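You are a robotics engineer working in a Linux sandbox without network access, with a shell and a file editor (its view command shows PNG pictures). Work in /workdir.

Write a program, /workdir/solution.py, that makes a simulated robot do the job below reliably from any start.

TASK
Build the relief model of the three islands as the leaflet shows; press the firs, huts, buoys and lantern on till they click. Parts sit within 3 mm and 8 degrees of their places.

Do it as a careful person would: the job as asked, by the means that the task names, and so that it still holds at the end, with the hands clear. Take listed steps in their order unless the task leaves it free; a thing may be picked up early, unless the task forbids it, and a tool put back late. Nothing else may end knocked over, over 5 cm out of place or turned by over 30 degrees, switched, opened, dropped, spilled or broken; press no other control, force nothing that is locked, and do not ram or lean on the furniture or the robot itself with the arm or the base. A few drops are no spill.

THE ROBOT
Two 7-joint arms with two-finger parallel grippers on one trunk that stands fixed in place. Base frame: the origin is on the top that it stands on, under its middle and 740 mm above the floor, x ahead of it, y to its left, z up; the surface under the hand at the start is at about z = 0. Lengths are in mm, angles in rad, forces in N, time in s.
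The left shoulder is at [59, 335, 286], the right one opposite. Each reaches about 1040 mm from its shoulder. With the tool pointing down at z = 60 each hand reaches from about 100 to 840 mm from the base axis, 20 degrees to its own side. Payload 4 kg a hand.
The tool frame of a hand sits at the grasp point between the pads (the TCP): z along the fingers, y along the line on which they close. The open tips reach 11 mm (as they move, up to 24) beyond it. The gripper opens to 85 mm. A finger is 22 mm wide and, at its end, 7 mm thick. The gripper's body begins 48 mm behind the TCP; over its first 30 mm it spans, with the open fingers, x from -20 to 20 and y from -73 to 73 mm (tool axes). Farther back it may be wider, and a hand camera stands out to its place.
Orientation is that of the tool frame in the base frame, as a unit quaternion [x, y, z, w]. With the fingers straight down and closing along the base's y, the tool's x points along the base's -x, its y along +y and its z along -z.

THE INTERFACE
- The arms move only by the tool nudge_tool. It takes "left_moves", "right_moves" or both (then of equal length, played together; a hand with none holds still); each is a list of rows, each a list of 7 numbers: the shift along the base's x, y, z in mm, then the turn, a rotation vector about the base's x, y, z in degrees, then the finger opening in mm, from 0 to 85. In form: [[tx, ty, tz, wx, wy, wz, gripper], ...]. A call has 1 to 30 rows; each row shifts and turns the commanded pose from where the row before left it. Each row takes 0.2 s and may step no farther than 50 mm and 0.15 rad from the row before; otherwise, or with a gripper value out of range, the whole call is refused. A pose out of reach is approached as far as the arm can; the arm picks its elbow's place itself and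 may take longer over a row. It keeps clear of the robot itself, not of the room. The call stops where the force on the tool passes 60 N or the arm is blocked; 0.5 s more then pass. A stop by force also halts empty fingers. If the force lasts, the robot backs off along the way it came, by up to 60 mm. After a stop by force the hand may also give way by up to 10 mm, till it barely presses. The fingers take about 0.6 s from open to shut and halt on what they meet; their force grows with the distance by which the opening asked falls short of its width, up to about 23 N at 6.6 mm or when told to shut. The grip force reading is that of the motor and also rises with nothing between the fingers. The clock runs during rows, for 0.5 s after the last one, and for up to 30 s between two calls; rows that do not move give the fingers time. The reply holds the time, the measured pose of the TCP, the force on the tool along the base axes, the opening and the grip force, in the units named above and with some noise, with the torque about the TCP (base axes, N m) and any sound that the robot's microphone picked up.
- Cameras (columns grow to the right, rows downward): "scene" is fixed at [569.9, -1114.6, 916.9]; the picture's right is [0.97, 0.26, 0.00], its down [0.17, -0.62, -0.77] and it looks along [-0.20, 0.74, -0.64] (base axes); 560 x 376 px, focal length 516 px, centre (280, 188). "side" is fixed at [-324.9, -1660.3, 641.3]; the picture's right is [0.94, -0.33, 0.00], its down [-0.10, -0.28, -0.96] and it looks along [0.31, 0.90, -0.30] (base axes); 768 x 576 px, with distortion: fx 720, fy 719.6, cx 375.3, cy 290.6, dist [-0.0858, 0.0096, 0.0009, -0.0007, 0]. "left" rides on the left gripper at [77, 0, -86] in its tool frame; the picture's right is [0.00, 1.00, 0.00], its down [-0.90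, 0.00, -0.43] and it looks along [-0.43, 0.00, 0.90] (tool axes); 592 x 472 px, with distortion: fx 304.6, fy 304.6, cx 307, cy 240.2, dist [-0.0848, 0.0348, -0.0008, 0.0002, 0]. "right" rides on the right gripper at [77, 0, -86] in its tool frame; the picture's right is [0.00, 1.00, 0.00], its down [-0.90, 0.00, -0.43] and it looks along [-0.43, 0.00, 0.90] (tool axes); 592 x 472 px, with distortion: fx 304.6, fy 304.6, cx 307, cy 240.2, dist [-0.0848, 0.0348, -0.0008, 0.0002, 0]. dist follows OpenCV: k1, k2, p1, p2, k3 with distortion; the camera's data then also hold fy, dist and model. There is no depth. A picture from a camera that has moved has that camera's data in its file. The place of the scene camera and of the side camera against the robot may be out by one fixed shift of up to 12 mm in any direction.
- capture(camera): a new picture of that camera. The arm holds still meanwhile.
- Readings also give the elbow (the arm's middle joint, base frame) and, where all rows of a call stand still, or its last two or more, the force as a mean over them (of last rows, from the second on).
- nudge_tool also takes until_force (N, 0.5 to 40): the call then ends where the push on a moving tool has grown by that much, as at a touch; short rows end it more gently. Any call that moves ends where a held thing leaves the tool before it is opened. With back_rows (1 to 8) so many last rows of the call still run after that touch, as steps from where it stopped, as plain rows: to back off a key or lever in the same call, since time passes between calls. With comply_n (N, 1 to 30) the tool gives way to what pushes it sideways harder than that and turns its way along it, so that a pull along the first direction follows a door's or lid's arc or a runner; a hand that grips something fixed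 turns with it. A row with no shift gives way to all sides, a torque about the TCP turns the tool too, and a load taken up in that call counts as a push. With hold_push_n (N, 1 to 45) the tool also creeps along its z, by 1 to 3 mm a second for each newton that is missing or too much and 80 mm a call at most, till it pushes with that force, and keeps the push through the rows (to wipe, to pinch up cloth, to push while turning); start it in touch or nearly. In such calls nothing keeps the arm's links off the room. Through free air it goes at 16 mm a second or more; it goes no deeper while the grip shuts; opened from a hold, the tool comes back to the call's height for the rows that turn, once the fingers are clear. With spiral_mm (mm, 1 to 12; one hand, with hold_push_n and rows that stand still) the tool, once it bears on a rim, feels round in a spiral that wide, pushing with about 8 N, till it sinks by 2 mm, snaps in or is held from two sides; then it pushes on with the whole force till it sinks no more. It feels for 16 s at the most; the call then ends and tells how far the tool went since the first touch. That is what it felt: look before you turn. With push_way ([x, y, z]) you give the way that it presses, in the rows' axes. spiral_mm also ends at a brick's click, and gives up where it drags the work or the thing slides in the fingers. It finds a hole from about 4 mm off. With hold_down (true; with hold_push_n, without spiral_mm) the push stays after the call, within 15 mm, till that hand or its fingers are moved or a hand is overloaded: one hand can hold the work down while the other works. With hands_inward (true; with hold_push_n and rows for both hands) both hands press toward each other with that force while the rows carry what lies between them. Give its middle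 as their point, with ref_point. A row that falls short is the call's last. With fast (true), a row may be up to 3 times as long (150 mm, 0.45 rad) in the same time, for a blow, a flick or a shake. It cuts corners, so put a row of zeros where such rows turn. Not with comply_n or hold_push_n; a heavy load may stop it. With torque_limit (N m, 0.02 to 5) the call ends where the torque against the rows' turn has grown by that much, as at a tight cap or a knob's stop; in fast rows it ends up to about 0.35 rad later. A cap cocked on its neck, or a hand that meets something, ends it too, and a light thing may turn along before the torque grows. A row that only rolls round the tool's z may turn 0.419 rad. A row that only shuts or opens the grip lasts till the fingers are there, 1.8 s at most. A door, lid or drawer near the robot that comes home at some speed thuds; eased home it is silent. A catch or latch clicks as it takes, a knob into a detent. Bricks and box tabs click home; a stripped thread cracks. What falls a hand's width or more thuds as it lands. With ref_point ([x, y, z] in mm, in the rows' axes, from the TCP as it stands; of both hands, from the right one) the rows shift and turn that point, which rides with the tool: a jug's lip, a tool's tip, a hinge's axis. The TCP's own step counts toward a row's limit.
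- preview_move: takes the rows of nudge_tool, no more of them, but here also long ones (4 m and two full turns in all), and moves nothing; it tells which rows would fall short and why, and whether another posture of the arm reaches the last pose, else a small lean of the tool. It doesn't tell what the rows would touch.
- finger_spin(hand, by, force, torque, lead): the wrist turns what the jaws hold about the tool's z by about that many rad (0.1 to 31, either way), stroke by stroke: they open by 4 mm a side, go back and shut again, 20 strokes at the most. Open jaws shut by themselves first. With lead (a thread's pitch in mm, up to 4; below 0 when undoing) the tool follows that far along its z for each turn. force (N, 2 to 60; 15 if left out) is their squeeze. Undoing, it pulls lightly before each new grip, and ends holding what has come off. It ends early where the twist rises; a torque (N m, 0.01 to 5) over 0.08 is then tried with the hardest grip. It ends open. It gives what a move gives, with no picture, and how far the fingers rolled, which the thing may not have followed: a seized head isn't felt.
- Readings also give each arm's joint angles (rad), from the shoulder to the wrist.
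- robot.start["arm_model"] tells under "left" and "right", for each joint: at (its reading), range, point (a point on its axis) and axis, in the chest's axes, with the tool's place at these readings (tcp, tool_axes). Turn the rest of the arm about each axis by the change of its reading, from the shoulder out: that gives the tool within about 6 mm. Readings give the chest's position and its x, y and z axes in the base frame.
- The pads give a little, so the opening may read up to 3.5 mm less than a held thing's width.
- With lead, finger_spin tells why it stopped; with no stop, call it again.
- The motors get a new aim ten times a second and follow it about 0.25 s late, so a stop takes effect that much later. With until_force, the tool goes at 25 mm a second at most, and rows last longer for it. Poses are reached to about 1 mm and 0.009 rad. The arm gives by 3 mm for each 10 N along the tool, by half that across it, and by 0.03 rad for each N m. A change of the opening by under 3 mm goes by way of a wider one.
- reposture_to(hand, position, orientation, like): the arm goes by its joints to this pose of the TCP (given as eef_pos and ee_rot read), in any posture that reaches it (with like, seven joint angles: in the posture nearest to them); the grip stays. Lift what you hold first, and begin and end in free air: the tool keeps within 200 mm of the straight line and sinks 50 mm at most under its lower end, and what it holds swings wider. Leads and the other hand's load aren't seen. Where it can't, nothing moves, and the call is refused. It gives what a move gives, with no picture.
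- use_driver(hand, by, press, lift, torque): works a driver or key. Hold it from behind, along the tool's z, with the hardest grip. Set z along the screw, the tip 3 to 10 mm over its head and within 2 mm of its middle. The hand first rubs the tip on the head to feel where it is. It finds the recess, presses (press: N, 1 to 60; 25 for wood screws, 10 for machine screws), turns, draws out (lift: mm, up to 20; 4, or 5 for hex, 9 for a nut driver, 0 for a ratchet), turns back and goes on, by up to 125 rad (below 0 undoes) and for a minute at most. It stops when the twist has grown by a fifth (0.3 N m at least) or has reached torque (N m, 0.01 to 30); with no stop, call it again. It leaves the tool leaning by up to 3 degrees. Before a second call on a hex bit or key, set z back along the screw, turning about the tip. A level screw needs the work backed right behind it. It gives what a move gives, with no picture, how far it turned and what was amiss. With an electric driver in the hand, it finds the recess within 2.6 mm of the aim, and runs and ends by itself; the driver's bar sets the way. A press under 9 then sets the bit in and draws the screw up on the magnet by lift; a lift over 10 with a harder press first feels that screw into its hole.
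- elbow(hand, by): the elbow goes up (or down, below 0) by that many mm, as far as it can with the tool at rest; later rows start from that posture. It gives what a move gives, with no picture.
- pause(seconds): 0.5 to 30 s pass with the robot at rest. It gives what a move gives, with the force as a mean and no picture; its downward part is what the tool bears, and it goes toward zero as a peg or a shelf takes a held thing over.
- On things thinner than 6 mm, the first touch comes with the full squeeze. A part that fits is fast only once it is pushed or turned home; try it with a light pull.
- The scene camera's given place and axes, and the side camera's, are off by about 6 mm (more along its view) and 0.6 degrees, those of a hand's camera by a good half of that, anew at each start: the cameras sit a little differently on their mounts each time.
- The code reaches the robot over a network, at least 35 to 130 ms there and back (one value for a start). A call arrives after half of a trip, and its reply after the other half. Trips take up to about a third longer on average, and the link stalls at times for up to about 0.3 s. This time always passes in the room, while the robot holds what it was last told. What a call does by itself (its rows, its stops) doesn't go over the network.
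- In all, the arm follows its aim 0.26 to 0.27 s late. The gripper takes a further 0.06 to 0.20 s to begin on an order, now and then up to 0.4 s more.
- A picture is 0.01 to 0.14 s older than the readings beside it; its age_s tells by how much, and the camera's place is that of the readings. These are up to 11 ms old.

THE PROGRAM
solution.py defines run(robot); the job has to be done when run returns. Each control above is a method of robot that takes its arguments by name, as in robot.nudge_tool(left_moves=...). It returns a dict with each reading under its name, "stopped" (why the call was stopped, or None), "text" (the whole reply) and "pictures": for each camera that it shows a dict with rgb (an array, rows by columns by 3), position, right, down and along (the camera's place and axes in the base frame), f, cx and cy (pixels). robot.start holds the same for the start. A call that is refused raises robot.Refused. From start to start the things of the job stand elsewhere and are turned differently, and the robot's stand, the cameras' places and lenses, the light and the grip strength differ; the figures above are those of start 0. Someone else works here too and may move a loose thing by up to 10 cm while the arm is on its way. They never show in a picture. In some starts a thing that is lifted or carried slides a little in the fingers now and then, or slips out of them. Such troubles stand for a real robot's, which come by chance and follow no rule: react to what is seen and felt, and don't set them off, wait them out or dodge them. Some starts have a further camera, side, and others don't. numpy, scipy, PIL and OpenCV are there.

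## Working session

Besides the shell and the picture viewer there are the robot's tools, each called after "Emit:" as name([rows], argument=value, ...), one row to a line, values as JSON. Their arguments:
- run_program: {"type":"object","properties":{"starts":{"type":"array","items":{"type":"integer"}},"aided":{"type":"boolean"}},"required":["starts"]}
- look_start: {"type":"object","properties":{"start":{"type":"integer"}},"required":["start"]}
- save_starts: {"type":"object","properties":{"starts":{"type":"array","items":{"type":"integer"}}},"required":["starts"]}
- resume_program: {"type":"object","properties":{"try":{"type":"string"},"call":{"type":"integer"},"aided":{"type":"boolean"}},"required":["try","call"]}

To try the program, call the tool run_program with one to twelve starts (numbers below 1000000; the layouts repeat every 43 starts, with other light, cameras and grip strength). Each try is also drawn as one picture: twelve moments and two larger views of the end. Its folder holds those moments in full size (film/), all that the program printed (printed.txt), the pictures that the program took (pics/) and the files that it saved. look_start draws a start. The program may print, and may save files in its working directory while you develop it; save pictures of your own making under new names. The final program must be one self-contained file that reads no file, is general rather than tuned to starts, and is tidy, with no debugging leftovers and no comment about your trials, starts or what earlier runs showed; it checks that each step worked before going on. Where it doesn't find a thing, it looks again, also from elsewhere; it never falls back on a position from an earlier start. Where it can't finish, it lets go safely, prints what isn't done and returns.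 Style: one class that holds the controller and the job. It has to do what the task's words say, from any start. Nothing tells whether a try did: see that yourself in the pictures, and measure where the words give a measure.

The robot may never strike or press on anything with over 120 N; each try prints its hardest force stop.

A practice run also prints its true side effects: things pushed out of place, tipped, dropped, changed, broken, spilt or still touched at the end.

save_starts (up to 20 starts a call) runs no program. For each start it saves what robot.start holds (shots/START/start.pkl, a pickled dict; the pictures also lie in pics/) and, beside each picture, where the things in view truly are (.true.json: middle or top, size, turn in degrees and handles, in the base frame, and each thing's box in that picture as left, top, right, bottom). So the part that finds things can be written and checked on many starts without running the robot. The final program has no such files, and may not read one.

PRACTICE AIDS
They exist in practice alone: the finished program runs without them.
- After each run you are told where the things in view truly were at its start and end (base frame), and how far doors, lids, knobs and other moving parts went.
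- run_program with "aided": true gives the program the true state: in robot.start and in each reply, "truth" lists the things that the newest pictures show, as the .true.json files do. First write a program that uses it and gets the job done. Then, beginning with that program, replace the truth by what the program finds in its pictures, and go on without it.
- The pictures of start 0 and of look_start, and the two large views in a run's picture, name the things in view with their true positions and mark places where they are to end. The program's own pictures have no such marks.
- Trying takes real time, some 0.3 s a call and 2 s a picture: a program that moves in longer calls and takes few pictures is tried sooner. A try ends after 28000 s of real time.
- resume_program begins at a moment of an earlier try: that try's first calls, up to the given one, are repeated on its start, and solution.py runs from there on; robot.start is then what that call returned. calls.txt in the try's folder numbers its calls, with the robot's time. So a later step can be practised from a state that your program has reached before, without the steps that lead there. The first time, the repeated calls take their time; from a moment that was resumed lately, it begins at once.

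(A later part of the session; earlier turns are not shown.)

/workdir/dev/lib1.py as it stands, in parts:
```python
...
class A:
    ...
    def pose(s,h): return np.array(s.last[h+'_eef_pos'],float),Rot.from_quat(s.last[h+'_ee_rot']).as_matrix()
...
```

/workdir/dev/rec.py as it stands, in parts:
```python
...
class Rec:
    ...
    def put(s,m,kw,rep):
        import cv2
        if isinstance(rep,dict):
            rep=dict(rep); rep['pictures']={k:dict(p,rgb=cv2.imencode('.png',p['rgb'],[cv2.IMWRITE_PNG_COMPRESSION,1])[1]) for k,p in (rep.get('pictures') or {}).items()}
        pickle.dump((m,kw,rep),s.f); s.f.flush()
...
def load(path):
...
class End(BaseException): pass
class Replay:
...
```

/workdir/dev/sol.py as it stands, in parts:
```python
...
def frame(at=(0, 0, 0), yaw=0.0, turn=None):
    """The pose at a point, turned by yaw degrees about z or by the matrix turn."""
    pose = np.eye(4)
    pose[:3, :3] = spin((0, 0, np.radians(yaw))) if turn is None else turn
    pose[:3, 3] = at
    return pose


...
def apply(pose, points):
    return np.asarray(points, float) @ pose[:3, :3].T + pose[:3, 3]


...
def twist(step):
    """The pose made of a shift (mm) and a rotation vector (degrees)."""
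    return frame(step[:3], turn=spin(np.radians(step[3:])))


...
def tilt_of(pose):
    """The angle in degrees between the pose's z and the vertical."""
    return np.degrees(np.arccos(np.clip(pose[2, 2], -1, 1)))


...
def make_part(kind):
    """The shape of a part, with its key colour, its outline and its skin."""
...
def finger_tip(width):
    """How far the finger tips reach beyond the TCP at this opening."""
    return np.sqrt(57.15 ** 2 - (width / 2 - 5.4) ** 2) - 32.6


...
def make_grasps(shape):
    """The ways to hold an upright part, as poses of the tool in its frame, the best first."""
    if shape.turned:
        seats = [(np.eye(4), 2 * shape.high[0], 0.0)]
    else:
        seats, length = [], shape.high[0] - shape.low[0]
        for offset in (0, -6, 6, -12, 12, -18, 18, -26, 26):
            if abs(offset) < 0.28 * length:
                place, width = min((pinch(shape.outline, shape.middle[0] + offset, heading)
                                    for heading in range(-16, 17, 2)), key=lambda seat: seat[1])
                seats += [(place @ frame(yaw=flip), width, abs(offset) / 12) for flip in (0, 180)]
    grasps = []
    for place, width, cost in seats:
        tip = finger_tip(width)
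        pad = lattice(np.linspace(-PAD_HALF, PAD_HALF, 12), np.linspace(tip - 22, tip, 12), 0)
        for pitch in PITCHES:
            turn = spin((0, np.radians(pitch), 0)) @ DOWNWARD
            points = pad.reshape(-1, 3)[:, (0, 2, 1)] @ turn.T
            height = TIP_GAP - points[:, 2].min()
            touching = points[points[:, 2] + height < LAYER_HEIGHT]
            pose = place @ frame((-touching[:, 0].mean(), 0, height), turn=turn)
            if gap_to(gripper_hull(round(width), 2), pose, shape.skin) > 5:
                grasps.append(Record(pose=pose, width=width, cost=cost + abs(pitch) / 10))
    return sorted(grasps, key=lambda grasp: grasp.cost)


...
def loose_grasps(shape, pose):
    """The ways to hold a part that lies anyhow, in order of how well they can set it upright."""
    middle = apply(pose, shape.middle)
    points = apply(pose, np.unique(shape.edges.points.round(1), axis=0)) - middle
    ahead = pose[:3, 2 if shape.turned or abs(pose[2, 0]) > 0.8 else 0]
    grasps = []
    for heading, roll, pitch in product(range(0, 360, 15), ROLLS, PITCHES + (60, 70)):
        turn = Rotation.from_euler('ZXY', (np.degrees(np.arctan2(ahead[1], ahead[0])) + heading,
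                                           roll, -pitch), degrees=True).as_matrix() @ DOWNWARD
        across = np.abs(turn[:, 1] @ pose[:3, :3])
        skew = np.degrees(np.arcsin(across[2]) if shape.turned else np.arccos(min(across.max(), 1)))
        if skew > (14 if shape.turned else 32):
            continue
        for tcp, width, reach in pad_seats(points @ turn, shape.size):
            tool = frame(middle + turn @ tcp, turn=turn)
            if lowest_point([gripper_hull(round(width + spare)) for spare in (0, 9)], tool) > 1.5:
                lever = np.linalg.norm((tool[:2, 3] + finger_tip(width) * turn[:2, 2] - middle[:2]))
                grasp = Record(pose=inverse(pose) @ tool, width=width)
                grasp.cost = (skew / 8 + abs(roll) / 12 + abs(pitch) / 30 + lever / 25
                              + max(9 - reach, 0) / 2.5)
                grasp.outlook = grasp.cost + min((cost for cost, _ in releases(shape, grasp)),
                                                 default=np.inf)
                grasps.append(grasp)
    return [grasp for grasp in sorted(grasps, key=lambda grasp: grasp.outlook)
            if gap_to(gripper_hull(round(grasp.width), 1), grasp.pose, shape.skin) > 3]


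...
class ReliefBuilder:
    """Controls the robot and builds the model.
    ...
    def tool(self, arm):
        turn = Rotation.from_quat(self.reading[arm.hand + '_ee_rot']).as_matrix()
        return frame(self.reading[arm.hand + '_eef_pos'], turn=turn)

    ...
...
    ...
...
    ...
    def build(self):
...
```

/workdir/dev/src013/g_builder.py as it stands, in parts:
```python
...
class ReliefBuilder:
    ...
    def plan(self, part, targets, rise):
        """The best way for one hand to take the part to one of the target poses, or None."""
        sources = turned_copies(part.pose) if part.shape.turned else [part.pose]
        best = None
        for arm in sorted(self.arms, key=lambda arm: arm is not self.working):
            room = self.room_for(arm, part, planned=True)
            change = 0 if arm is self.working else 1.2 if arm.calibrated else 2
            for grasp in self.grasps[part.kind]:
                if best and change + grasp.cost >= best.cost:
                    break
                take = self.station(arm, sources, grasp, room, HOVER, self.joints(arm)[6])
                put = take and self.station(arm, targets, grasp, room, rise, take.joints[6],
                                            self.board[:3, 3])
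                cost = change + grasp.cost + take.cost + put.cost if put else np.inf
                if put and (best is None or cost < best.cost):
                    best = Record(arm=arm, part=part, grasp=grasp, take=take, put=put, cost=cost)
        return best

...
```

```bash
        """Notes a move's reply and tells whether the move ran to its end."""
        self.reading = reply
        self.sounds += ''.join(line for line in reply['text'].splitlines() if 'heard' in line)
        arm.aim = self.tool(arm) if reply['stopped'] else aim
        if arm.load and self.width(arm) < 0.4 * arm.load.width:
            load, arm.load, arm.errand = arm.load, None, None
            self.last_seen[load.kind] = arm.aim[:3, 3]
            raise RuntimeError(f'the {load.kind} left the fingers')
        return not reply['stopped']

    def follow(self, arm, poses, **options):
        """Takes the tool through the poses, one in each row; tells whether it got to the last."""
        for first in range(0, len(poses), 30):
            way = [arm.aim, *poses[first:first + 30]]
            rows = [np.r_[(b - a)[:3, 3], np.degrees(spin_vector(b[:3, :3] @ a[:3, :3].T)),
                          arm.opening].tolist() for a, b in zip(way, way[1:])]
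            reply = self.robot.nudge_tool(**{arm.hand + '_moves': rows}, **options)
            if not self.take_reply(arm, reply, way[-1]):
                return False
        return True

    def glide(self, arm, goal, step=30.0, **options):
        return self.follow(arm, between(arm.aim, goal, step), **options)

    def advance(self, arm, shift, force):
        """Shifts the tool, slowly at first and at last, till it meets that force."""
        length = np.linalg.norm(shift)
        slow = min(8 / length, 0.4)
        shares = np.r_[np.linspace(0, slow, 5)[1:-1],
                       np.linspace(slow, 1 - slow, int((1 - 2 * slow) * length / 4) + 2),
                       np.linspace(1 - slow, 1, 5)[1:]]
        return self.follow(arm, [shifted(arm.aim, share * shift) for share in shares],
                           until_force=force)

    def push_down(self, arm, force, **options):
        self.follow(arm, [arm.aim] * 4, hold_push_n=force, push_way=[0, 0, -1], **options)
        arm.aim = self.tool(arm)

    def grip(self, arm, opening):
        opening = float(np.clip(opening, 0, WIDE_OPEN))
        if abs(opening - arm.opening) > 1:
            arm.opening = opening
            self.follow(arm, [arm.aim] * 2)

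    def jump(self, arm, goal, joints):
        """Moves the arm by its joints."""
        reply = self.robot.reposture_to(
            hand=arm.hand, position=goal[:3, 3].tolist(), like=joints.tolist(),
            orientation=Rotation.from_matrix(goal[:3, :3]).as_quat().tolist())
        if not self.take_reply(arm, reply, goal):
            raise RuntimeError(f'the {arm.hand} arm was stopped on its way')

    # ------------------------------------------------------------ keeping clear of things

    def built(self, board):
        return [(self.shapes[step.kind], board @ step.seat) for step in self.steps if step.done]

    def known_things(self, without=None):
        """The shape and pose of the board and of each part that has been seen."""
        loose = [(part.shape, part.pose) for part in self.parts if part is not without]
        if self.board is None:
            return loose
        return [(self.board_shape, self.board), (self.peg_shape, self.board),
                *self.built(self.board), *loose]

    def room_for(self, arm, without=None, planned=False):
        """Points on all that the arm has to keep clear of, the other arm and the x of the wall.

        In a planned room the other arm is taken to be parked.
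        """
        if self.unknown is None:
            self.unknown = unknown_things(self.bare)
        other, = (each for each in self.arms if each is not arm)
        joints = self.parking_posture(other) if planned else self.joints(other)
        hand = apply(tool_at(other, joints), [(0, 0, -20), (0, 0, -70), (50, 0, -110)])
        points = np.vstack([apply(pose, shape.skin) for shape, pose in self.known_things(without)]
                           + [self.unknown, TRUNK, column(arm.base, LINK_RADIUS, 330)])
        return Record(points=points, high=cKDTree(points[points[:, 2] > 35]),
                      other=cKDTree(np.vstack([arm_balls(other, joints)[0], hand])),
                      wall=TABLE[0, self.bare.sum(0) > 20, 0].max(initial=640))

    def link_gaps(self, arm, joints, room):
        balls = arm_balls(arm, joints)[:, 11:]
        gaps = np.min([room.high.query(balls, distance_upper_bound=150)[0], balls[..., 2],
                       room.other.query(balls)[0] - ARM_BERTH, room.wall - balls[..., 0]], axis=0)
        return gaps.min(1) - LINK_RADIUS

    def hand_gap(self, tool, hulls, room, standing=False):
        """The gap between the hulls of a hand and the room.

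        For a hand that is standing on something, whatever is lower than its tips doesn't count.
        """
        lowest = lowest_point(hulls, tool)
        near = np.abs(room.points - tool[:3, 3] + 110 * tool[:3, 2]).max(1) < 240
        points = room.points[near & (room.points[:, 2] > lowest - (1 if standing else 40))]
        camera = apply(tool, CAMERA_IN_TOOL[:3, 3])
        return min(np.inf if standing and lowest > 1 else lowest, room.wall - 30 - camera[0],
                   *(gap_to(hull, tool, points) for hull in hulls),
                   gap_to(hulls[0], tool, room.other.data, ARM_BERTH + 40) - ARM_BERTH)

    def hulls(self, arm):
        """The hulls of the hand as it is now, and of its load."""
        return [gripper_hull(round(self.width(arm)))] + ([arm.load.hull] if arm.load else [])

    def way_margin(self, arm, postures, room):
        """How safe the way through the postures is: infinite if it is roomy, below 0 if blocked.

        Near its ends a way needs little more room than there is at these ends.
        """
        path = np.vstack([np.linspace(a, b, int(np.abs(b - a).max() / 0.06) + 2)
                          for a, b in zip(postures, postures[1:])])
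        tools = forward(arm, path)[0]
        gaps = np.minimum(self.link_gaps(arm, path, room),
                          [self.hand_gap(tool, self.hulls(arm), room) for tool in tools])
        gone = np.cumsum([0, *np.linalg.norm(np.diff(tools[:, :3, 3], axis=0), axis=1)])
        wanted = np.minimum(gaps[0] + 0.2 * gone, gaps[-1] + 0.2 * (gone[-1] - gone))
        wanted = np.minimum(0.8 * wanted - 3, 25)
        return np.inf if (gaps >= wanted).all() else (gaps - np.minimum(wanted, 0.4 * wanted)).min()

    def travel(self, arm, goal, joints):
        """Takes the arm to the goal by the most direct way that is clear."""
        room, best, way = self.room_for(arm), 0, None
        for option in ways_between(arm, self.joints(arm), joints):
            margin = self.way_margin(arm, option, room)
            if margin > best:
                best, way = margin, option
            if margin == np.inf:
                break
        if way is None:
            raise RuntimeError(f'the {arm.hand} arm has no clear way')
        stops = np.vstack([np.linspace(a, b, int(abs(b[0] - a[0]) / 1.2) + 2)[1:]
                           for a, b in zip(way, way[1:])])
        arm.parked = False
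        for posture in stops[:-1]:
            self.jump(arm, tool_at(arm, posture), posture)
        self.jump(arm, goal, joints)

    def clear_height(self, arm, tool, room):
        """The least height of the tool at which the hand and its load pass over things."""
        hulls = self.hulls(arm)
        tool = shifted(tool, (16 - lowest_point(hulls, tool)) * UP)
        while tool[2, 3] < 260:
            gap = self.hand_gap(tool, hulls, room)
            if gap > 11:
                return tool[2, 3]
            tool = shifted(tool, max(12 - gap, 5) * UP)
        return np.inf

    def low_way(self, arm, goal, joints):
        """Tool poses that take the load toward the goal, low over the table; or None."""
        room, start = self.room_for(arm), self.joints(arm)
        span = (goal - arm.aim)[:3, 3]
        best, way = np.inf, None
        for bulge in (0, 60, -60, 120, -120, 200, -200):
            count = max((np.linalg.norm(span) + 2 * abs(bulge)) / 20,
                        np.abs(joints - start).max() / 0.08)
            shares = np.linspace(0, 1, int(count) + 2)[:, None]
            postures = start + shares * (joints - start)
            tools = forward(arm, postures)[0]
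            tools[:, :3, 3] += ((1 - shares) * (arm.aim - tools[0])[:3, 3]
                                + bulge * np.sin(np.pi * shares) * unit(np.cross(span, UP)))
            heights = np.array([self.clear_height(arm, tool, room) for tool in tools])
            heights[[0, -1]] = np.maximum(heights[[0, -1]], (arm.aim[2, 3], goal[2, 3]))
            tools[:, 2, 3] = heights = ndimage.maximum_filter1d(heights, 5)
            if heights.sum() < best:
                postures, solved = solve_joints(arm, tools, postures)
                if solved.all() and self.link_gaps(arm, postures, room).min() > 5:
                    best, way = heights.sum(), tools
        return way

    def carry(self, arm, station):
        """Takes the load to above the station; low where that can be done, as it might fall."""
        way = self.low_way(arm, station.above, station.joints)
        if way is None:
            self.glide(arm, shifted(arm.aim, max(100 - arm.aim[2, 3], 0) * UP))
            self.travel(arm, station.above, station.joints)
            return
        way = [arm.aim, way[0], *way, way[-1], station.above]
        if not self.follow(arm, [pose for a, b in zip(way, way[1:]) for pose in between(a, b)]):
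            raise RuntimeError(f'the {arm.hand} arm was stopped on its way')

    def parking_posture(self, arm):
        """The arm swung out to its own side, high over the table."""
        posture = CARRY_POSTURE.copy()
        posture[0] = np.sign(arm.base[1] * arm.axes[0, 2]) * np.pi / 2
        posture[6] = np.clip(self.joints(arm)[6], -2.5, 2.5)
        return posture

    def park(self, arm):
        if not arm.parked:
            posture = self.parking_posture(arm)
            self.travel(arm, tool_at(arm, posture), posture)
            arm.parked = True

    def work_with(self, arm):
        for other in self.arms:
            if other is not arm:
                self.park(other)
        self.working = arm

    # ------------------------------------------------------------ looking

    def look(self, arm, picture=None):
        """A view from the hand's camera."""
        picture = picture or self.robot.capture(camera=arm.hand)['pictures'][arm.hand]
        gain = table_gain(picture['rgb'])
        arm.gains += [] if gain is None else [gain]
        usual = np.median(arm.gains or [np.ones(3)], axis=0)
        exposure = 1 if gain is None else np.clip((gain / usual).mean(), 0.87, 1.15)
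        view = make_view(picture, usual * exposure)
        tool = view.pose @ inverse(CAMERA_IN_TOOL)
        arm.biases.append(tool[:3, 3] - self.tool(arm)[:3, 3])
        view.tool = shifted(tool, -np.median(arm.biases, axis=0))
        view.pose = view.tool @ arm.mount
        hide_fingers(view, view.tool, self.width(arm))
        return view

    def look_at(self, target, reach, arms=None, heading=None, slant=0.2):
        """Brings a camera over the target and returns its view; None if no arm gets there."""
        options, rooms = [], {}
        for arm in arms or self.arms:
            rooms[arm.hand] = self.room_for(arm, planned=True)
            costs, poses = zip(*look_poses(arm.base, target, reach, slant))
            for cost, pose, posture, solved in zip(costs, poses, *solve_joints(arm, poses)):
                cost += 0.3 * abs(posture[6] - self.joints(arm)[6]) + 3 * (arm is not self.working)
                if heading is not None:
                    cost += abs((heading_of(pose) - heading + 180) % 360 - 180) / 15
                options += [(cost, arm, pose, posture)] if solved else []
        for _, arm, pose, posture in sorted(options, key=lambda option: option[0]):
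            if (self.hand_gap(pose, [gripper_hull(WIDE_OPEN)], rooms[arm.hand]) > 30
                    and self.link_gaps(arm, posture, rooms[arm.hand])[0] > 20):
                try:
                    self.work_with(arm)
                    self.grip(arm, WIDE_OPEN)
                    self.travel(arm, pose, posture)
                except self.setbacks:
                    continue
                return self.look(arm)
        return None

    def match_board(self, view, pose, spread, reaches):
        view = covered(view, [(self.peg_shape, pose), *self.built(pose)])
        return fit([view], self.board_shape, pose, spread, reaches)

    def track_board(self, view):
        """Updates the board's pose from a view of a calibrated camera; tells whether it could."""
        flat = (4, 4, 0.01, 0.01, 0.01, 2)
        match = self.match_board(view, self.board, flat, (8, 4, 2.5, 2))
        if match.score < 0.5:
            match = self.match_board(view, find_board(view, self.board_shape)[1], flat,
                                     (20, 14, 8, 4, 2.5, 2))
        self.debug('board', match.score, match.share, (match.pose - self.board)[:2, 3], heading_of(match.pose) - heading_of(self.board))
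        if match.score >= 0.5:
            self.board = match.pose
        return match.score >= 0.5

    def locate_board(self):
        """Finds the board roughly, in the first pictures or else by looking along the table."""
        pictures = self.robot.start['pictures']
        views = [self.look(arm, pictures[arm.hand]) for arm in self.arms]
        for name in sorted(pictures.keys() - {arm.hand for arm in self.arms}):
            gain = table_gain(pictures[name]['rgb'])
            views += [] if gain is None else [make_view(pictures[name], gain)]
        for y in (-150, 150, -450, 450, -750, -300, 0, -600, 300, 0):
            score, pose = max((find_board(view, self.board_shape) for view in views if view),
                              key=lambda found: found[0])
            if score > 0.38:
                self.board = pose
                return
            views.append(self.look_at(np.array([300.0, y, 0]), 400))
        raise RuntimeError('the board was not found')

    def find_board_again(self):
        for heading in (0, 120, 240):
            view = self.look_at(self.board[:3, 3], 380, self.calibrated_arms(), heading)
            if view and self.track_board(view):
                return

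    def calibrated_arms(self):
        return [arm for arm in self.arms if arm.calibrated]

    def calibrate(self, arm):
        """Finds how the hand's camera sits, from views of the board from several sides."""
        loose = (5, 5, 4, 0.6, 0.6, 2)
        sightings = []
        first = heading_of(self.tool(arm))
        for turn, reach in ((0, 370), (90, 290), (180, 330), (270, 270), (45, 300), (225, 350),
                            (135, 380), (315, 340)):
            view = self.look_at(self.board[:3, 3], reach, [arm], first + turn)
            if view is None:
                continue
            match = self.match_board(view, self.board, loose, (10, 6, 4, 2.5, 2))
            if match.score < 0.5:
                match = self.match_board(view, find_board(view, self.board_shape)[1], loose,
                                         (16, 10, 6, 4, 2.5, 2))
            if match.score < 0.5:
                continue
            self.board = frame(match.pose[:3, 3] * (1, 1, 0), heading_of(match.pose))
            sightings = sightings[-3:] + [(view, match.edges)]
            if len(sightings) == 4:
                views, edges = zip(*sightings)
                board, mount, error = solve_mount(edges, self.board, arm.mount)
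                if error < 0.5:
                    self.board, arm.mount, arm.calibrated = board, mount, True
                    for view in views:
                        view.pose = view.tool @ mount
                        self.take_stock(view)
                    return
        raise RuntimeError(f'the {arm.hand} camera could not be calibrated')

    # ------------------------------------------------------------ the loose parts

    def is_on_board(self, point):
        return (np.abs(apply(inverse(self.board), point)[:2]) < np.array(BOARD_SIZE) / 2).all()

    def note_part(self, match, quality, astray=False):
        """Lists a part, unless a better sighting claims its place.

        A part is astray if it doesn't stand upright on the table.
        """
        found = Record(kind=match.shape.kind, shape=match.shape, pose=match.pose, astray=astray,
                       middle=apply(match.pose, match.shape.middle), quality=quality)
        rivals = [part for part in self.parts if overlap(part, found)
                  and (part.shape.key == found.shape.key or not (part.astray or astray))]
        if all(quality > part.quality for part in rivals):
            self.drop_parts(rivals)
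            self.parts.append(found)

    def drop_parts(self, parts):
        self.last_seen.update((part.kind, part.middle) for part in parts)
        self.parts = [part for part in self.parts if not any(part is other for other in parts)]

    def take_stock(self, view, least=0.5):
        """Updates the list of upright parts and the map of the bare table from a view."""
        self.drop_parts([part for part in self.parts if is_gone(view, part.shape, part.pose)])
        matches = [fit_resting(view, part.shape, part.pose) for part in self.parts
                   if not part.astray and in_sight(view, part.shape, part.pose)]
        explained = covered(view, [(self.board_shape, self.board)] + [
            (match.shape, match.pose) for match in matches if match.score > 0.75]).hidden
        wanted = dict.fromkeys(step.kind for step in self.steps if not step.done)
        matches += detect(view, [self.shapes[kind] for kind in wanted], explained)
        for match in matches:
            quality = (match.score * min(match.share / 0.7, 1)
                       - np.linalg.norm(match.middle - view.pose[:3, 3]) / 2500)
            if (match.score > least and quality > 0.4 and not self.is_on_board(match.middle)
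                    and table_around(view, match) > 0.4):
                self.note_part(match, quality)
        self.bare |= bare_table(view, covered(view, self.known_things()).hidden > view.hidden)
        self.unknown = None

    def survey(self):
        """Looks over the table around the board."""
        for y, x in ((-320, 140), (-320, 460), (0, 460), (320, 460), (320, 140), (0, 100)):
            view = self.look_at(np.array([x, self.board[1, 3] + y, 0]), 390)
            if view:
                self.take_stock(view)

    def parts_for(self, step):
        """The surest parts of the step's kind, as many as are needed, and how many are missing."""
        needed = sum(other.kind == step.kind and not other.done for other in self.steps)
        parts = sorted((part for part in self.parts if part.kind == step.kind),
                       key=lambda part: -part.quality)[:needed]
        return parts, needed - len(parts)

    def examine(self, step, spot):
        """Looks at a spot from three sides, and lists the step's part if it lies there anyhow."""
        shape, views = self.shapes[step.kind], []
        first = heading_of(self.tool(self.working))
        for turn, reach in product((0, 120, 240), (190 + shape.size / 3, 280, 340)):
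            if len(views) <= turn // 120:
                view = self.look_at(spot, reach, self.calibrated_arms(), first + turn, slant=0.45)
                views += [view] if view else []
        if len(views) < 2:
            return
        match = locate(views, shape, self.known_things(), spot)
        self.debug('examine', spot, match.score, match.share, match.middle, tilt_of(match.pose))
        if match.score > 0.45:
            astray = tilt_of(match.pose) > 8 or match.middle[2] > shape.middle[2] + 3
            if not astray:
                match.pose = (frame(match.middle * (1, 1, 0), heading_of(match.pose))
                              @ frame(-shape.middle * (1, 1, 0)))
            self.note_part(match, 1.0, astray)

    def search(self, step):
        """Looks for a missing part from ever more places, first where it was last seen."""
        around = self.last_seen.get(step.kind, self.board[:3, 3]) * (1, 1, 0)
        spots = lattice((60, 300, 540), self.board[1, 3] + np.arange(-600, 601, 240), 0)
        spots = sorted(spots.reshape(-1, 3), key=lambda spot: np.linalg.norm(spot - around))
        open_table = ndimage.uniform_filter(self.bare.astype(float), 15)
        examined, missing = [], self.parts_for(step)[1]
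        for number, spot in enumerate([around] * 3 + spots):
            view = self.look_at(spot, 320, heading=heading_of(self.tool(self.working)) + 120 * (0 < number < 3))
            if view is None:
                continue
            if self.working.calibrated and self.is_on_board(spot):
                self.track_board(view)
            self.take_stock(view, least=0.75)
            for stray in sorted(strays(view, self.shapes[step.kind], self.known_things()),
                                key=lambda stray: np.linalg.norm(stray - around)):
                if (self.parts_for(step)[1] >= missing and at_cell(open_table, stray) > 0.5
                        and all(np.linalg.norm(stray - other) > 35 for other in examined)):
                    examined.append(stray)
                    self.examine(step, stray)
            if self.parts_for(step)[1] < missing:
                return

    # ------------------------------------------------------------ planning

    def reachable(self, arm, tools, rise, room, slack):
        """The numbers of the tool poses that the arm reaches, with its postures higher by rise."""
        numbers = [number for number, tool in enumerate(tools) if may_reach(arm, tool, 2 * slack)]
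        if not numbers:
            return []
        joints, solved = solve_joints(arm, [shifted(tools[number], height * UP)
                                            for height in (0, rise) for number in numbers])
        solved &= self.link_gaps(arm, joints, room) > 5 + slack
        solved &= np.abs(joints[:, 6]) < arm.limits[6, 1] - 0.05 * slack
        return [(numbers[k], joints[len(numbers) + k])
                for k in np.flatnonzero(solved.reshape(2, -1).all(0))]

    def station(self, arm, poses, grasp, room, rise, roll, costs=None, slack=3.0):
        """Of the poses of a part, the one where the arm best holds it with the grasp, or None.

        The arm also has to reach the pose that is higher by rise. It should roll its wrist little
        from the angle roll, and avoid the poses at which it has had setbacks.
        """
        tools = [pose @ grasp.pose for pose in poses]
        options = []
        for number, joints in self.reachable(arm, tools, rise, room, slack):
            tool = tools[number]
            cost = 0.25 * abs(joints[6] - roll) + (costs[number] if costs else 0)
            for other in arm.shunned:
                if distance(tool, other) < 40 and tool[:3, 2] @ other[:3, 2] > 0.98:
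                    cost += 4 if angle_between(tool, other) < 30 else 2
            options.append(Record(pose=poses[number], tool=tool, above=shifted(tool, rise * UP),
                                  joints=joints, cost=cost))
        best = None
        for option in sorted(options, key=lambda option: option.cost):
            if best and option.cost >= best.cost:
                break
            for spare, cramped in ((16, 0), (9, 1.5)):
                opening = min(grasp.width + spare, WIDE_OPEN)
                hulls = [gripper_hull(round(width)) for width in (opening, grasp.width)]
                gap = self.hand_gap(option.tool, hulls, room, standing=True)
                cost = option.cost + cramped + max(slack + 6 - gap, 0) / 2
                if gap > slack and (best is None or cost < best.cost):
                    best = Record(**{**vars(option), 'cost': cost, 'opening': opening})
        return best

    def seat_station(self, arm, step, grasp, room, roll, slack=3.0):
        """The station that seats the step's part, with the camera over the board if it can be."""
        seat = self.board @ step.seat
        seats = turned_copies(seat) if self.shapes[step.kind].turned else [seat]
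        costs = [distance(pose @ grasp.pose @ CAMERA_IN_TOOL, shifted(self.board, 150 * UP)) / 100
                 for pose in seats]
        return self.station(arm, seats, grasp, room, step.entry + CLEARING, roll, costs, slack)

    def seaters(self, step):
        """The arms and grasps that can seat the step's part, and their stations, the best first."""
        for grasp, arm in product(self.grasps[step.kind], self.arms):
            room = self.room_for(arm, planned=True)
            station = self.seat_station(arm, step, grasp, room, self.joints(arm)[6])
            if station:
                yield arm, grasp, station

    def free_places(self, step, near):
        """Upright poses on the bare table, with costs; low where a hand can take the part home."""
        shape = self.shapes[step.kind]
        free = self.bare.astype(np.uint8)
        for thing, pose in self.known_things():
            corners = (apply(pose, thing.vertices) - TABLE[0, 0])[:, :2] / CELL
            cv2.fillConvexPoly(free, cv2.convexHull(corners.round().astype(np.int32)), 0)
        room = ndimage.distance_transform_edt(free)[::3, ::3].ravel() * CELL
        spots = TABLE[::3, ::3].reshape(-1, 3)
        crowding = np.maximum(shape.size / 2 + 50 - room, 0)
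        spot_costs = crowding / 12 + np.linalg.norm(spots - near, axis=1) / 200
        spot_costs[(crowding > 42) | (spots[:, 0] < 60)] = np.inf
        poses, costs = [], []
        while len(poses) < 400 and spot_costs.min() < np.inf:
            best = spots[spot_costs.argmin()]
            poses += [frame(best, yaw) @ frame(-shape.middle * (1, 1, 0))
                      for yaw in range(0, 360, 30)]
            costs += [spot_costs.min()] * 12
            spot_costs[np.linalg.norm(spots - best, axis=1) < 65] = np.inf
        handy = np.zeros(len(poses), bool)
        for arm, grasp, _ in islice(self.seaters(step), 6):
            room, tools = self.room_for(arm, planned=True), [pose @ grasp.pose for pose in poses]
            for number, _ in self.reachable(arm, tools, HOVER, room, slack=8):
                hulls = [gripper_hull(round(grasp.width + 9))]
                handy[number] |= self.hand_gap(tools[number], hulls, room, standing=True) > 8
        if shape.turned:
            handy = handy.reshape(-1, 12).any(1).repeat(12)
        return poses, np.array(costs) + 8 * ~handy

    def free_station(self, arm, shape, grasp, places, room, roll):
        """The best station at which to let the part go on one of the free places, or None."""
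        best = None
        for cost, release in sorted(releases(shape, grasp), key=lambda option: option[0]):
            if best and cost + places[1].min() >= best.cost:
                break
            station = self.station(arm, [place @ release for place in places[0]], grasp, room,
                                   CLEARING, roll, list(cost + places[1]), slack=6)
            if station and (best is None or station.cost < best.cost):
                best = station
        return best

    def plan(self, part, grasps, find_station):
        """The best way for one hand to take the part to a station, or None."""
        upright = part.shape.turned and not part.astray
        sources = turned_copies(part.pose) if upright else [part.pose]
        best = None
        for arm in sorted(self.arms, key=lambda arm: arm is not self.working):
            room, trials = self.room_for(arm, part, planned=True), 0
            change = 0 if arm is self.working else 1.2 if arm.calibrated else 2
            for grasp in grasps:
                if best and change + grasp.cost >= best.cost:
                    continue
                take = self.station(arm, sources, grasp, room, HOVER, self.joints(arm)[6])
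                put = take and find_station(arm, grasp, room, take.joints[6])
                cost = change + grasp.cost + take.cost + put.cost if put else np.inf
                if put and (best is None or cost < best.cost):
                    best = Record(arm=arm, part=part, grasp=grasp, take=take, cost=cost)
                trials += bool(put)
                if trials == 12:
                    break
        return best

    def choose(self, step):
        """Plans how to take the next part for the step: one that is astray, else the nearest.

        If no hand can bring a part straight to its seat, the plan takes it to a free place.
        """
        parts = sorted(self.parts_for(step)[0], key=lambda part: (
            not part.astray, distance(part.pose, self.working.aim)))
        for part in parts:
            plan = not part.astray and self.plan(
                part, self.grasps[step.kind],
                lambda arm, *terms: self.seat_station(arm, step, *terms))
            if plan:
                return Record(**vars(plan), direct=True)
            places = self.free_places(step, part.middle)
            for loose in (True,) if part.astray else (False, True):
                grasps = loose_grasps(part.shape, part.pose) if loose else self.grasps[step.kind]
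                plan = self.plan(part, grasps, lambda arm, grasp, *terms: self.free_station(
                    arm, part.shape, grasp, places, *terms))
                if plan:
                    return Record(**vars(plan), direct=False)
        self.drop_parts(parts[:1])
        raise RuntimeError(f'no hand can take the {step.kind}')

    # ------------------------------------------------------------ handling parts

    def approach(self, step):
        """Brings an open hand over a part for the step, and returns the plan made from there."""
        plan = self.choose(step)
        for _ in range(4):
            arm, part = plan.arm, plan.part
            arm.errand = plan.take.tool
            if not arm.calibrated:
                self.calibrate(arm)
                plan = self.choose(step)
                continue
            self.work_with(arm)
            self.grip(arm, plan.take.opening)
            self.travel(arm, plan.take.above, plan.take.joints)
            view = self.look(arm)
            match = fit_resting(view, part.shape, part.pose)
            self.debug('confirm', match.score, match.share, match.middle - part.middle)
            self.drop_parts([part])
            if match.score > (0.35 if part.quality == 1 else 0.6):
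                self.note_part(match, max(part.quality, 0.95), part.astray)
            self.take_stock(view, least=0.7)
            if not any(other.kind == part.kind and distance(other.pose, part.pose) < 20
                       for other in self.parts):
                arm.errand = None
                raise RuntimeError(f'the {step.kind} is not where it was seen')
            plan = self.choose(step)
            if plan.arm is arm and self.is_near(arm, plan.take.above):
                return plan
        raise RuntimeError(f'the hand did not get over the {step.kind}')

    def is_near(self, arm, pose):
        return distance(pose, arm.aim) < 15 and angle_between(pose, arm.aim) < 20

    def pick(self, plan):
        """Takes the part up, and notes how it sits in the fingers."""
        arm, part, take = plan.arm, plan.part, plan.take
        self.grip(arm, take.opening)
        across = take.tool[:3, 1]
        way = unit(UP - across[2] * across)
        way *= np.ptp(apply(part.pose, part.shape.vertices) @ way).clip(0, 45) + 4
        self.jump(arm, shifted(take.tool, way), take.joints)
        self.advance(arm, -way, 4)
        if self.tool(arm)[2, 3] > take.tool[2, 3] + 2.5:
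            self.glide(arm, shifted(arm.aim, way), step=8)
            self.drop_parts([part])
            raise RuntimeError(f'the fingers met something beside the {part.kind}')
        self.grip(arm, 0)
        self.drop_parts([part])
        tool, width = self.tool(arm), self.width(arm)
        self.debug('pick', (tool - take.tool)[:3, 3], width - plan.grasp.width)
        if not -5 - 0.15 * width * part.astray < width - plan.grasp.width < 4:
            raise RuntimeError(f'the fingers did not close on the {part.kind}')
        off_centre = (inverse(tool) @ take.tool)[1, 3] * tool[:3, 1]
        arm.load = make_load(part.shape, inverse(tool) @ shifted(take.pose, -off_centre), width)
        if not self.advance(arm, 12 * UP, 10):
            arm.load = None
            raise RuntimeError(f'the {part.kind} is caught on something')

    def check_grip(self, arm, view):
        """Finds how the held part sits in the fingers now; it may have slid or tipped in them."""
        shape, pose = arm.load.shape, view.tool @ arm.load.pose
        level = (1, 0.5, 0.01, 0.01, 0.01, 0.01 if shape.turned else 3)
        match = fit([view], shape, pose, level, (8, 5, 3, 2), frame(yaw=heading_of(view.tool))[:3, :3])
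        starts = [match.pose]
        if match.score < 0.7:
            pads = view.tool @ frame((0, 0, finger_tip(arm.load.width) - 4))
            starts += [shifted(pads @ twist((0, 0, 0, 0, pitch, 0)) @ inverse(pads) @ pose, -sink * UP)
                       for pitch in (0, -8, 8, -18, 18) for sink in (0, 4)]
        slid = best_of(fit([view], shape, start, (2, 0.5, 3, 1, 8, 3), (12, 8, 5, 3, 2),
                           view.tool[:3, :3]) for start in starts)
        self.debug('grip', match.score, (match.pose - pose)[:3, 3] @ view.tool[:3, :3], slid.score, (slid.pose - pose)[:3, 3] @ view.tool[:3, :3], angle_between(slid.pose, match.pose), self.width(arm) - arm.load.width)
        if slid.score > match.score + 0.05 and (abs((slid.pose - match.pose)[2, 3]) > 2.2
                                                or angle_between(slid.pose, match.pose) > 3.5):
            match = slid
            self.debug('SLID')
        if match.score < 0.4:
            arm.errand = None
            raise RuntimeError(f'the {shape.kind} sits badly in the fingers')
        arm.load = make_load(shape, inverse(view.tool) @ match.pose, self.width(arm))

    def held(self, arm):
        """The grasp that the hand has on its load."""
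        return Record(pose=inverse(arm.load.pose), width=arm.load.width)

    def line_up(self, arm, step):
        """Brings the held part over its pegs; returns the station that seats it."""
        for looks in range(5):
            station = self.seat_station(arm, step, self.held(arm), self.room_for(arm),
                                        self.joints(arm)[6], slack=0)
            if station is None:
                raise RuntimeError(f'the {step.kind} cannot be put on with this grip')
            arm.errand = station.tool
            if looks and self.is_near(arm, station.above):
                return station
            self.carry(arm, station)
            view = self.look(arm)
            self.check_grip(arm, view)
            if not self.track_board(covered(view, [(arm.load.shape, view.tool @ arm.load.pose)])):
                self.put_down(arm, step)
                self.find_board_again()
                raise RuntimeError('the board is not where it was')
        raise RuntimeError(f'the {step.kind} could not be lined up')

    def insert(self, arm, step, station):
        """Slides the held part down its pegs; returns how far it stays above its seat."""
        self.jump(arm, shifted(station.tool, (step.entry + 3) * UP), station.joints)
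        self.sounds = ''
        for _ in range(4):
            depth = max(arm.aim[2, 3] - station.tool[2, 3], 0) + 4
            self.advance(arm, -depth * UP, 8 if step.clicks else 5)
            left = self.tool(arm)[2, 3] - station.tool[2, 3]
            self.debug('low', left, (self.tool(arm) - station.tool)[:2, 3], np.array(self.reading[arm.hand + '_ft_force']), self.sounds)
            if left < 1.5 or 'snap' in self.sounds:
                break
            self.push_down(arm, 10, spiral_mm=4)
            self.debug('spiral', self.tool(arm)[:3, 3] - station.tool[:3, 3], self.reading['stopped'][20:70] if self.reading['stopped'] else '')
        if step.clicks and 'snap' not in self.sounds and left < 3:
            self.push_down(arm, 12)
            self.debug('push', self.tool(arm)[:3, 3] - station.tool[:3, 3], self.sounds)
        return self.tool(arm)[2, 3] - station.tool[2, 3]

    def let_go(self, arm, opening, way):
        """Opens the fingers and draws the hand back by way, then up."""
        self.last_seen[arm.load.kind], arm.load = arm.aim[:3, 3], None
        self.grip(arm, opening)
        clear = shifted(arm.aim, way)
        self.follow(arm, between(arm.aim, clear, 4) + between(clear, shifted(clear, 50 * UP), 15))

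    def height_seen(self, view, step):
        """How far above its seat the view shows the step's part; None if it isn't on its pegs."""
        shape = self.shapes[step.kind]
        self.track_board(covered(view, [(shape, self.board @ step.seat)]))
        seat = self.board @ step.seat
        spread = (0.3, 0.3, 4, 0.5, 0.5 if shape.turned else 2, 0.5)
        match = best_of(fit([view], shape, shifted(seat, rise * UP), spread, axes=seat[:3, :3])
                        for rise in np.arange(0, step.entry + 1, 6))
        self.debug('seen', match.score, match.share, (match.pose - seat)[:3, 3])
        height = match.middle[2] - apply(seat, shape.middle)[2]
        return height if match.score > 0.45 and height > -5 else None

    def press_home(self, arm, step, station):
        """Pushes the part down with the finger tips on its top."""
        shape = self.shapes[step.kind]
        self.grip(arm, max(0.45 * (shape.high[1] - shape.low[1]), 8))
        start = shape.high[2] + min(step.entry, 20)
        self.jump(arm, shifted(station.tool, start * UP), station.joints)
        self.advance(arm, -start * UP, 6)
        self.push_down(arm, 16)
        self.debug('press', self.tool(arm)[:3, 3] - station.tool[:3, 3], self.sounds)
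        self.glide(arm, shifted(station.tool, (step.entry + 65) * UP))
        self.grip(arm, station.opening)

    def see_home(self, arm, step, station):
        """Checks that the part sits on its seat, and has clicked if it should; else presses it."""
        for presses in range(4):
            height = self.height_seen(self.look(arm), step)
            if height is None:
                raise RuntimeError(f'the {step.kind} is not on its pegs')
            clicked = self.sounds.rfind('snap') > self.sounds.rfind('pop')
            if height < 3 and (clicked or presses > 1 or not step.clicks):
                step.done = True
                return
            self.press_home(arm, step, station)
        raise RuntimeError(f'the {step.kind} does not go home')

    def put_on(self, arm, step):
        """Slides the held part onto its pegs and lets go."""
        for _ in range(2):
            station = self.line_up(arm, step)
            left = self.insert(arm, step, station)
            if left < step.entry - 4:
                self.let_go(arm, station.opening, (step.entry + 10 - left) * UP)
                return self.see_home(arm, step, station)
            self.glide(arm, station.above, step=8)
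        raise RuntimeError(f'the {step.kind} did not go on its pegs')

    def put_down(self, arm, step):
        """Sets the held part on a free place of the table."""
        shape = arm.load.shape
        station = self.free_station(arm, shape, self.held(arm), self.free_places(step, arm.aim[:3, 3]),
                                    self.room_for(arm), self.joints(arm)[6])
        if station is None:
            raise RuntimeError(f'there is no room to put the {shape.kind} down')
        self.debug('put down', station.cost, station.pose[:3, 3], tilt_of(station.pose), 180 - tilt_of(station.tool))
        arm.errand = station.tool
        self.carry(arm, station)
        self.advance(arm, -(CLEARING + 3) * UP, 3)
        self.glide(arm, shifted(arm.aim, UP))
        self.let_go(arm, station.opening, -25 * unit(station.tool[:3, 2] - UP))
        if tilt_of(station.pose) < 25:
            place = frame(station.pose[:3, 3] * (1, 1, 0), heading_of(station.pose))
            self.note_part(Record(shape=shape, pose=place), 0.4)

    def free_hand(self, step):
        """Gets the hand empty and clear of things, as it may not be after a setback."""
        arm = self.working
        if arm.load:
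            self.advance(arm, 12 * UP, 10)
            self.put_down(arm, step)
        elif self.hand_gap(arm.aim, self.hulls(arm), self.room_for(arm)) < 35 or not arm.opening:
            self.grip(arm, arm.opening or self.width(arm) + 9)
            self.advance(arm, max(85 - lowest_point(self.hulls(arm), arm.aim), 10) * UP, 10)

    def finish_on_pegs(self, step):
        """Sees the step's part home if it has landed on its pegs; tells whether it has."""
        seat = self.board @ step.seat
        for part in self.parts_for(step)[0]:
            offset = inverse(seat) @ part.pose
            if (np.linalg.norm(offset[:2, 3]) < 4 and offset[2, 3] < step.entry - 1
                    and (tilt_of(offset) if part.shape.turned else angle_between(seat, part.pose)) < 12):
                for arm, _, station in self.seaters(step):
                    if not arm.calibrated:
                        self.calibrate(arm)
                    self.work_with(arm)
                    self.grip(arm, station.opening)
                    self.travel(arm, shifted(station.tool, (step.entry + 65) * UP), station.joints)
                    self.drop_parts([part])
                    self.sounds = ''
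                    self.see_home(arm, step, station)
                    return True
        return False

    # ------------------------------------------------------------ the job

    def attempt(self, step):
        """Brings a part to its seat, or at least to a better place."""
        self.free_hand(step)
        if self.parts_for(step)[1]:
            self.search(step)
        if not self.parts_for(step)[0]:
            step.misses += 1
            raise RuntimeError(f'the {step.kind} was not found')
        if not self.finish_on_pegs(step):
            plan = self.approach(step)
            self.debug('plan', plan.arm.hand, plan.direct, plan.cost, plan.grasp.pose[:3, 3], 180 - tilt_of(plan.take.tool), 180 - tilt_of(plan.grasp.pose), plan.part.middle, plan.part.quality)
            self.pick(plan)
            if plan.direct:
                self.put_on(plan.arm, step)
            else:
                self.put_down(plan.arm, step)

    def do_step(self, step):
        for _ in range(ATTEMPTS):
            if step.done or step.misses > 1:
                return
            try:
                self.attempt(step)
            except self.setbacks as setback:
                print(f'Setback: {setback}.', self.reading['clock'], self.robot.n)
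                for arm in self.arms:
                    arm.shunned += [] if arm.errand is None else [arm.errand]
            for arm in self.arms:
                arm.errand = None

    def debug(self, *items):
        print('   ', *(f'{item:.2f}' if isinstance(item, float) else np.round(item, 1) if isinstance(item, np.ndarray) else item for item in items), file=self.robot.trace)

    def build(self):
        self.locate_board()
        self.calibrate(min(self.arms, key=lambda arm: np.linalg.norm(arm.base - self.board[:3, 3])))
        self.survey()
        for number, step in enumerate(self.steps):
            self.debug('STEP', step.kind, self.reading['clock'], self.robot.n)
            if all(other.done for other in self.steps[:number] if other.site == step.site):
                self.do_step(step)
        self.free_hand(step)
        for arm in self.arms:
            self.park(arm)
        print('Not done:', [step.kind for step in self.steps if not step.done])


def run(robot):
    ReliefBuilder(robot).build()
P
python3 - <<'P'
s=open('f_plan.py').read()
s=s.replace('''def overlap(''','''def at_cell(values, point):
    """The value for a point in a map of the table; 0 beyond the map."""
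    cell = (point - TABLE[0, 0])[None, None, :2] / CELL
    return sample(values, cell, cv2.INTER_NEAREST)[0, 0]


def overlap(''')
open('f_plan.py','w').write(s)
s=open('b_kit.py').read()
s=s.replace("clicks=kind in CLICKING, done=False)","clicks=kind in CLICKING, done=False, misses=0)")
open('b_kit.py','w').write(s)
P
cd ..; ./build.sh; python3 -m pyflakes dev/sol.py 2>&1 | head; python3 -c "import sys; sys.path.insert(0,'dev'); import sol"
```

```text
python3.13: No module named pyflakes
```

```bash
cd /workdir/src; python3 - <<'P'
s=open('f_plan.py').read()
s=s.replace("roll, -pitch), degrees=True)","roll, pitch), degrees=True)")
s=s.replace("""                grasps.append(Record(pose=pose, width=width, cost=cost + abs(pitch) / 10))
""","""                total = cost + abs(pitch) / 10
                grasps.append(Record(pose=pose, width=width, cost=total, outlook=total))
""")
open('f_plan.py','w').write(s)
s=open('g_builder.py').read()
s=s.replace("""            for grasp in grasps:
                if best and change + grasp.cost >= best.cost:
                    continue
""","""            for grasp in grasps:
                if best and change + grasp.outlook >= best.cost:
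                    break
""")
s=s.replace("best = Record(arm=arm, part=part, grasp=grasp, take=take, cost=cost)","best = Record(arm=arm, part=part, grasp=grasp, take=take, put=put, cost=cost)")
open('g_builder.py','w').write(s)
P
cd ..; ./build.sh; cd dev; cat > mkstate.py <<'P'
from vt import *
import sol
def state(run,upto=24):
    L=load('/workdir/runs/'+run)[:upto+1]; r=Replay(L); b=sol.ReliefBuilder(r); b.debug=lambda *a:None
    b.do_step=lambda s:(_ for _ in ()).throw(End('stop'))
    try: b.build()
    except End as e: print(e,r.n)
    return b
def dump(b,name):
    d={k:v for k,v in vars(b).items() if k not in('robot','setbacks','debug','do_step')}; d['reading']={k:v for k,v in b.reading.items() if k!='pictures'}
    pickle.dump(d,open(name,'wb'))
def undump(name):
    b=sol.ReliefBuilder.__new__(sol.ReliefBuilder); vars(b).update(pickle.load(open(name,'rb'))); b.debug=lambda *a:None
    b.shapes={k:make_part(k) for k in b.shapes}; b.grasps={k:make_grasps(s) for k,s in b.shapes.items()}
    for p in b.parts: p.shape=b.shapes[p.kind]
    return b
if __name__=='__main__':
    b=state(sys.argv[1],40); print(len(b.parts)); dump(b,sys.argv[2])
P
time python3 mkstate.py 013_start3 st3.pkl
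cat > t.py <<'P'
from mkstate import *
b=undump('st3.pkl')
for a in b.arms: a.calibrated=True
def rest(shape,at,yaw,rot,z=0):
    p=frame(at,yaw)@twist((0,0,0,*rot))@frame(-shape.middle); p[2,3]+=z-apply(p,shape.vertices)[:,2].min(); return p
cases=[('long sand',(455,-200,0),80,(172,0,0),12),('fir',(330,-540,0),30,(0,90,0),0),('red buoy',(330,-540,0),100,(0,90,0),0),('tower',(330,-540,0),200,(0,95,0),0),('lantern',(330,-540,0),10,(0,85,0),0),('hut',(330,-540,0),10,(0,83,0),0),('long hilltop',(330,-540,0),0,(180,0,0),0),('purple boat',(330,-540,0),40,(90,0,0),0),('purple boat',(330,-540,0),40,(180,0,0),0),('oval meadow',(330,-540,0),40,(85,0,0),0),('oval sand',(330,-540,0),40,(25,5,0),0)]
P0=[p for p in b.parts if p.kind!='long sand']
for kind,at,yaw,rot,z in cases:
    sh=b.shapes[kind]; pose=rest(sh,at,yaw,rot,z)
    b.parts=[p for p in P0 if p.kind!=kind]; b.note_part(Record(shape=sh,pose=pose),1.0,True)
    step=[s for s in b.steps if s.kind==kind][0]
    t=time.time(); g=loose_grasps(sh,pose); t1=time.time()-t
    try:
        p=b.choose(step); up=p.take.tool[2,:3]
        print(kind,rot,len(g),f'{t1:.1f}s {time.time()-t-t1:.1f}s',p.arm.hand,f'cost {p.cost:.1f} g {p.grasp.cost:.1f} out {p.grasp.outlook:.1f} w {p.grasp.width:.1f} take tilt {180-tilt_of(p.take.tool):.0f} roll {np.degrees(np.arcsin(up[1])):.0f} put tilt {180-tilt_of(p.put.tool):.0f} lean {tilt_of(p.put.pose):.0f} drop {apply(p.put.pose,sh.vertices)[:,2].min():.1f}',apply(p.grasp.pose,(0,0,finger_tip(p.grasp.width))),p.put.pose[:2,3])
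    except RuntimeError as e: print(kind,rot,len(g),t1,time.time()-t,e)
P
python3 t.py
```

```text
stop 24
20
long sand (172, 0, 0) 6210 13.6s 87.3s right cost 15.2 g 6.5 out 12.3 w 43.5 take tilt 10 roll 10 put tilt 97 lean 70 drop 0.0 [81.13 -0.46  8.77] [ 534.14 -637.73]
fir (0, 90, 0) 1271 4.0s 13.3s right cost 5.5 g 2.6 out 4.3 w 21.0 take tilt 30 roll -0 put tilt 40 lean 20 drop 0.0 [ 3.14 -0.    7.7 ] [ 390.63 -605.  ]
red buoy (0, 90, 0) 888 3.7s 9.8s right cost 7.2 g 4.5 out 6.2 w 16.2 take tilt 46 roll 10 put tilt 25 lean 20 drop 0.0 [-4.28 -0.73  2.2 ] [ 405.49 -574.91]
tower (0, 95, 0) 3310 5.4s 14.1s right cost 3.5 g 1.3 out 2.1 w 23.0 take tilt 15 roll -0 put tilt 70 lean 10 drop 0.0 [ 6.26  0.   27.54] [ 465.  -650.2]
lantern (0, 85, 0) 1381 2.8s 11.9s right cost 2.4 g 0.1 out 1.8 w 20.8 take tilt 0 roll -0 put tilt 65 lean 20 drop 0.0 [ 6.15  0.   12.37] [ 405.56 -575.  ]
hut (0, 83, 0) 2637 4.4s 10.8s right cost 1.1 g 0.6 out 0.6 w 26.2 take tilt 15 roll 0 put tilt 68 lean 0 drop 0.0 [ 8.96 -0.   15.29] [ 390. -605.]
long hilltop (180, 0, 0) 1405 6.9s 12.8s right cost 8.9 g 2.4 out 8.3 w 30.6 take tilt 45 roll 0 put tilt 65 lean 70 drop 0.0 [-8.19  0.75  1.3 ] [ 443.79 -620.05]
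purple boat (90, 0, 0) 5574 9.0s 19.3s right cost 3.0 g 0.6 out 2.3 w 12.0 take tilt 0 roll 0 put tilt 70 lean 20 drop 0.0 [-0.2  -5.1  24.55] [ 390.54 -608.  ]
purple boat (180, 0, 0) 12349 15.0s 25.5s right cost 12.7 g 1.8 out 11.8 w 17.8 take tilt 45 roll -0 put tilt 75 lean 60 drop 0.0 [-3.64 -0.    7.47] [ 399.75 -605.  ]
oval meadow (85, 0, 0) 18958 21.8s 29.9s right cost 4.3 g 0.7 out 3.2 w 11.1 take tilt 0 roll -0 put tilt 55 lean 30 drop 0.0 [0.05 8.72 4.52] [ 344.95 -667.79]
oval sand (25, 5, 0) 5056 7.6s 18.4s right cost 5.1 g 4.0 out 4.0 w 50.6 take tilt 22 roll -22 put tilt 5 lean 0 drop 0.0 [-14.56   0.13   4.19] [ 435.69 -634.6 ]
real	0m21.579s
user	0m21.072s
sys	0m0.668s
/workdir/dev/sol.py:1096: RuntimeWarning: invalid value encountered in arcsin
  skew = np.degrees(np.arcsin(across[2]) if shape.turned else np.arccos(min(across.max(), 1)))
```

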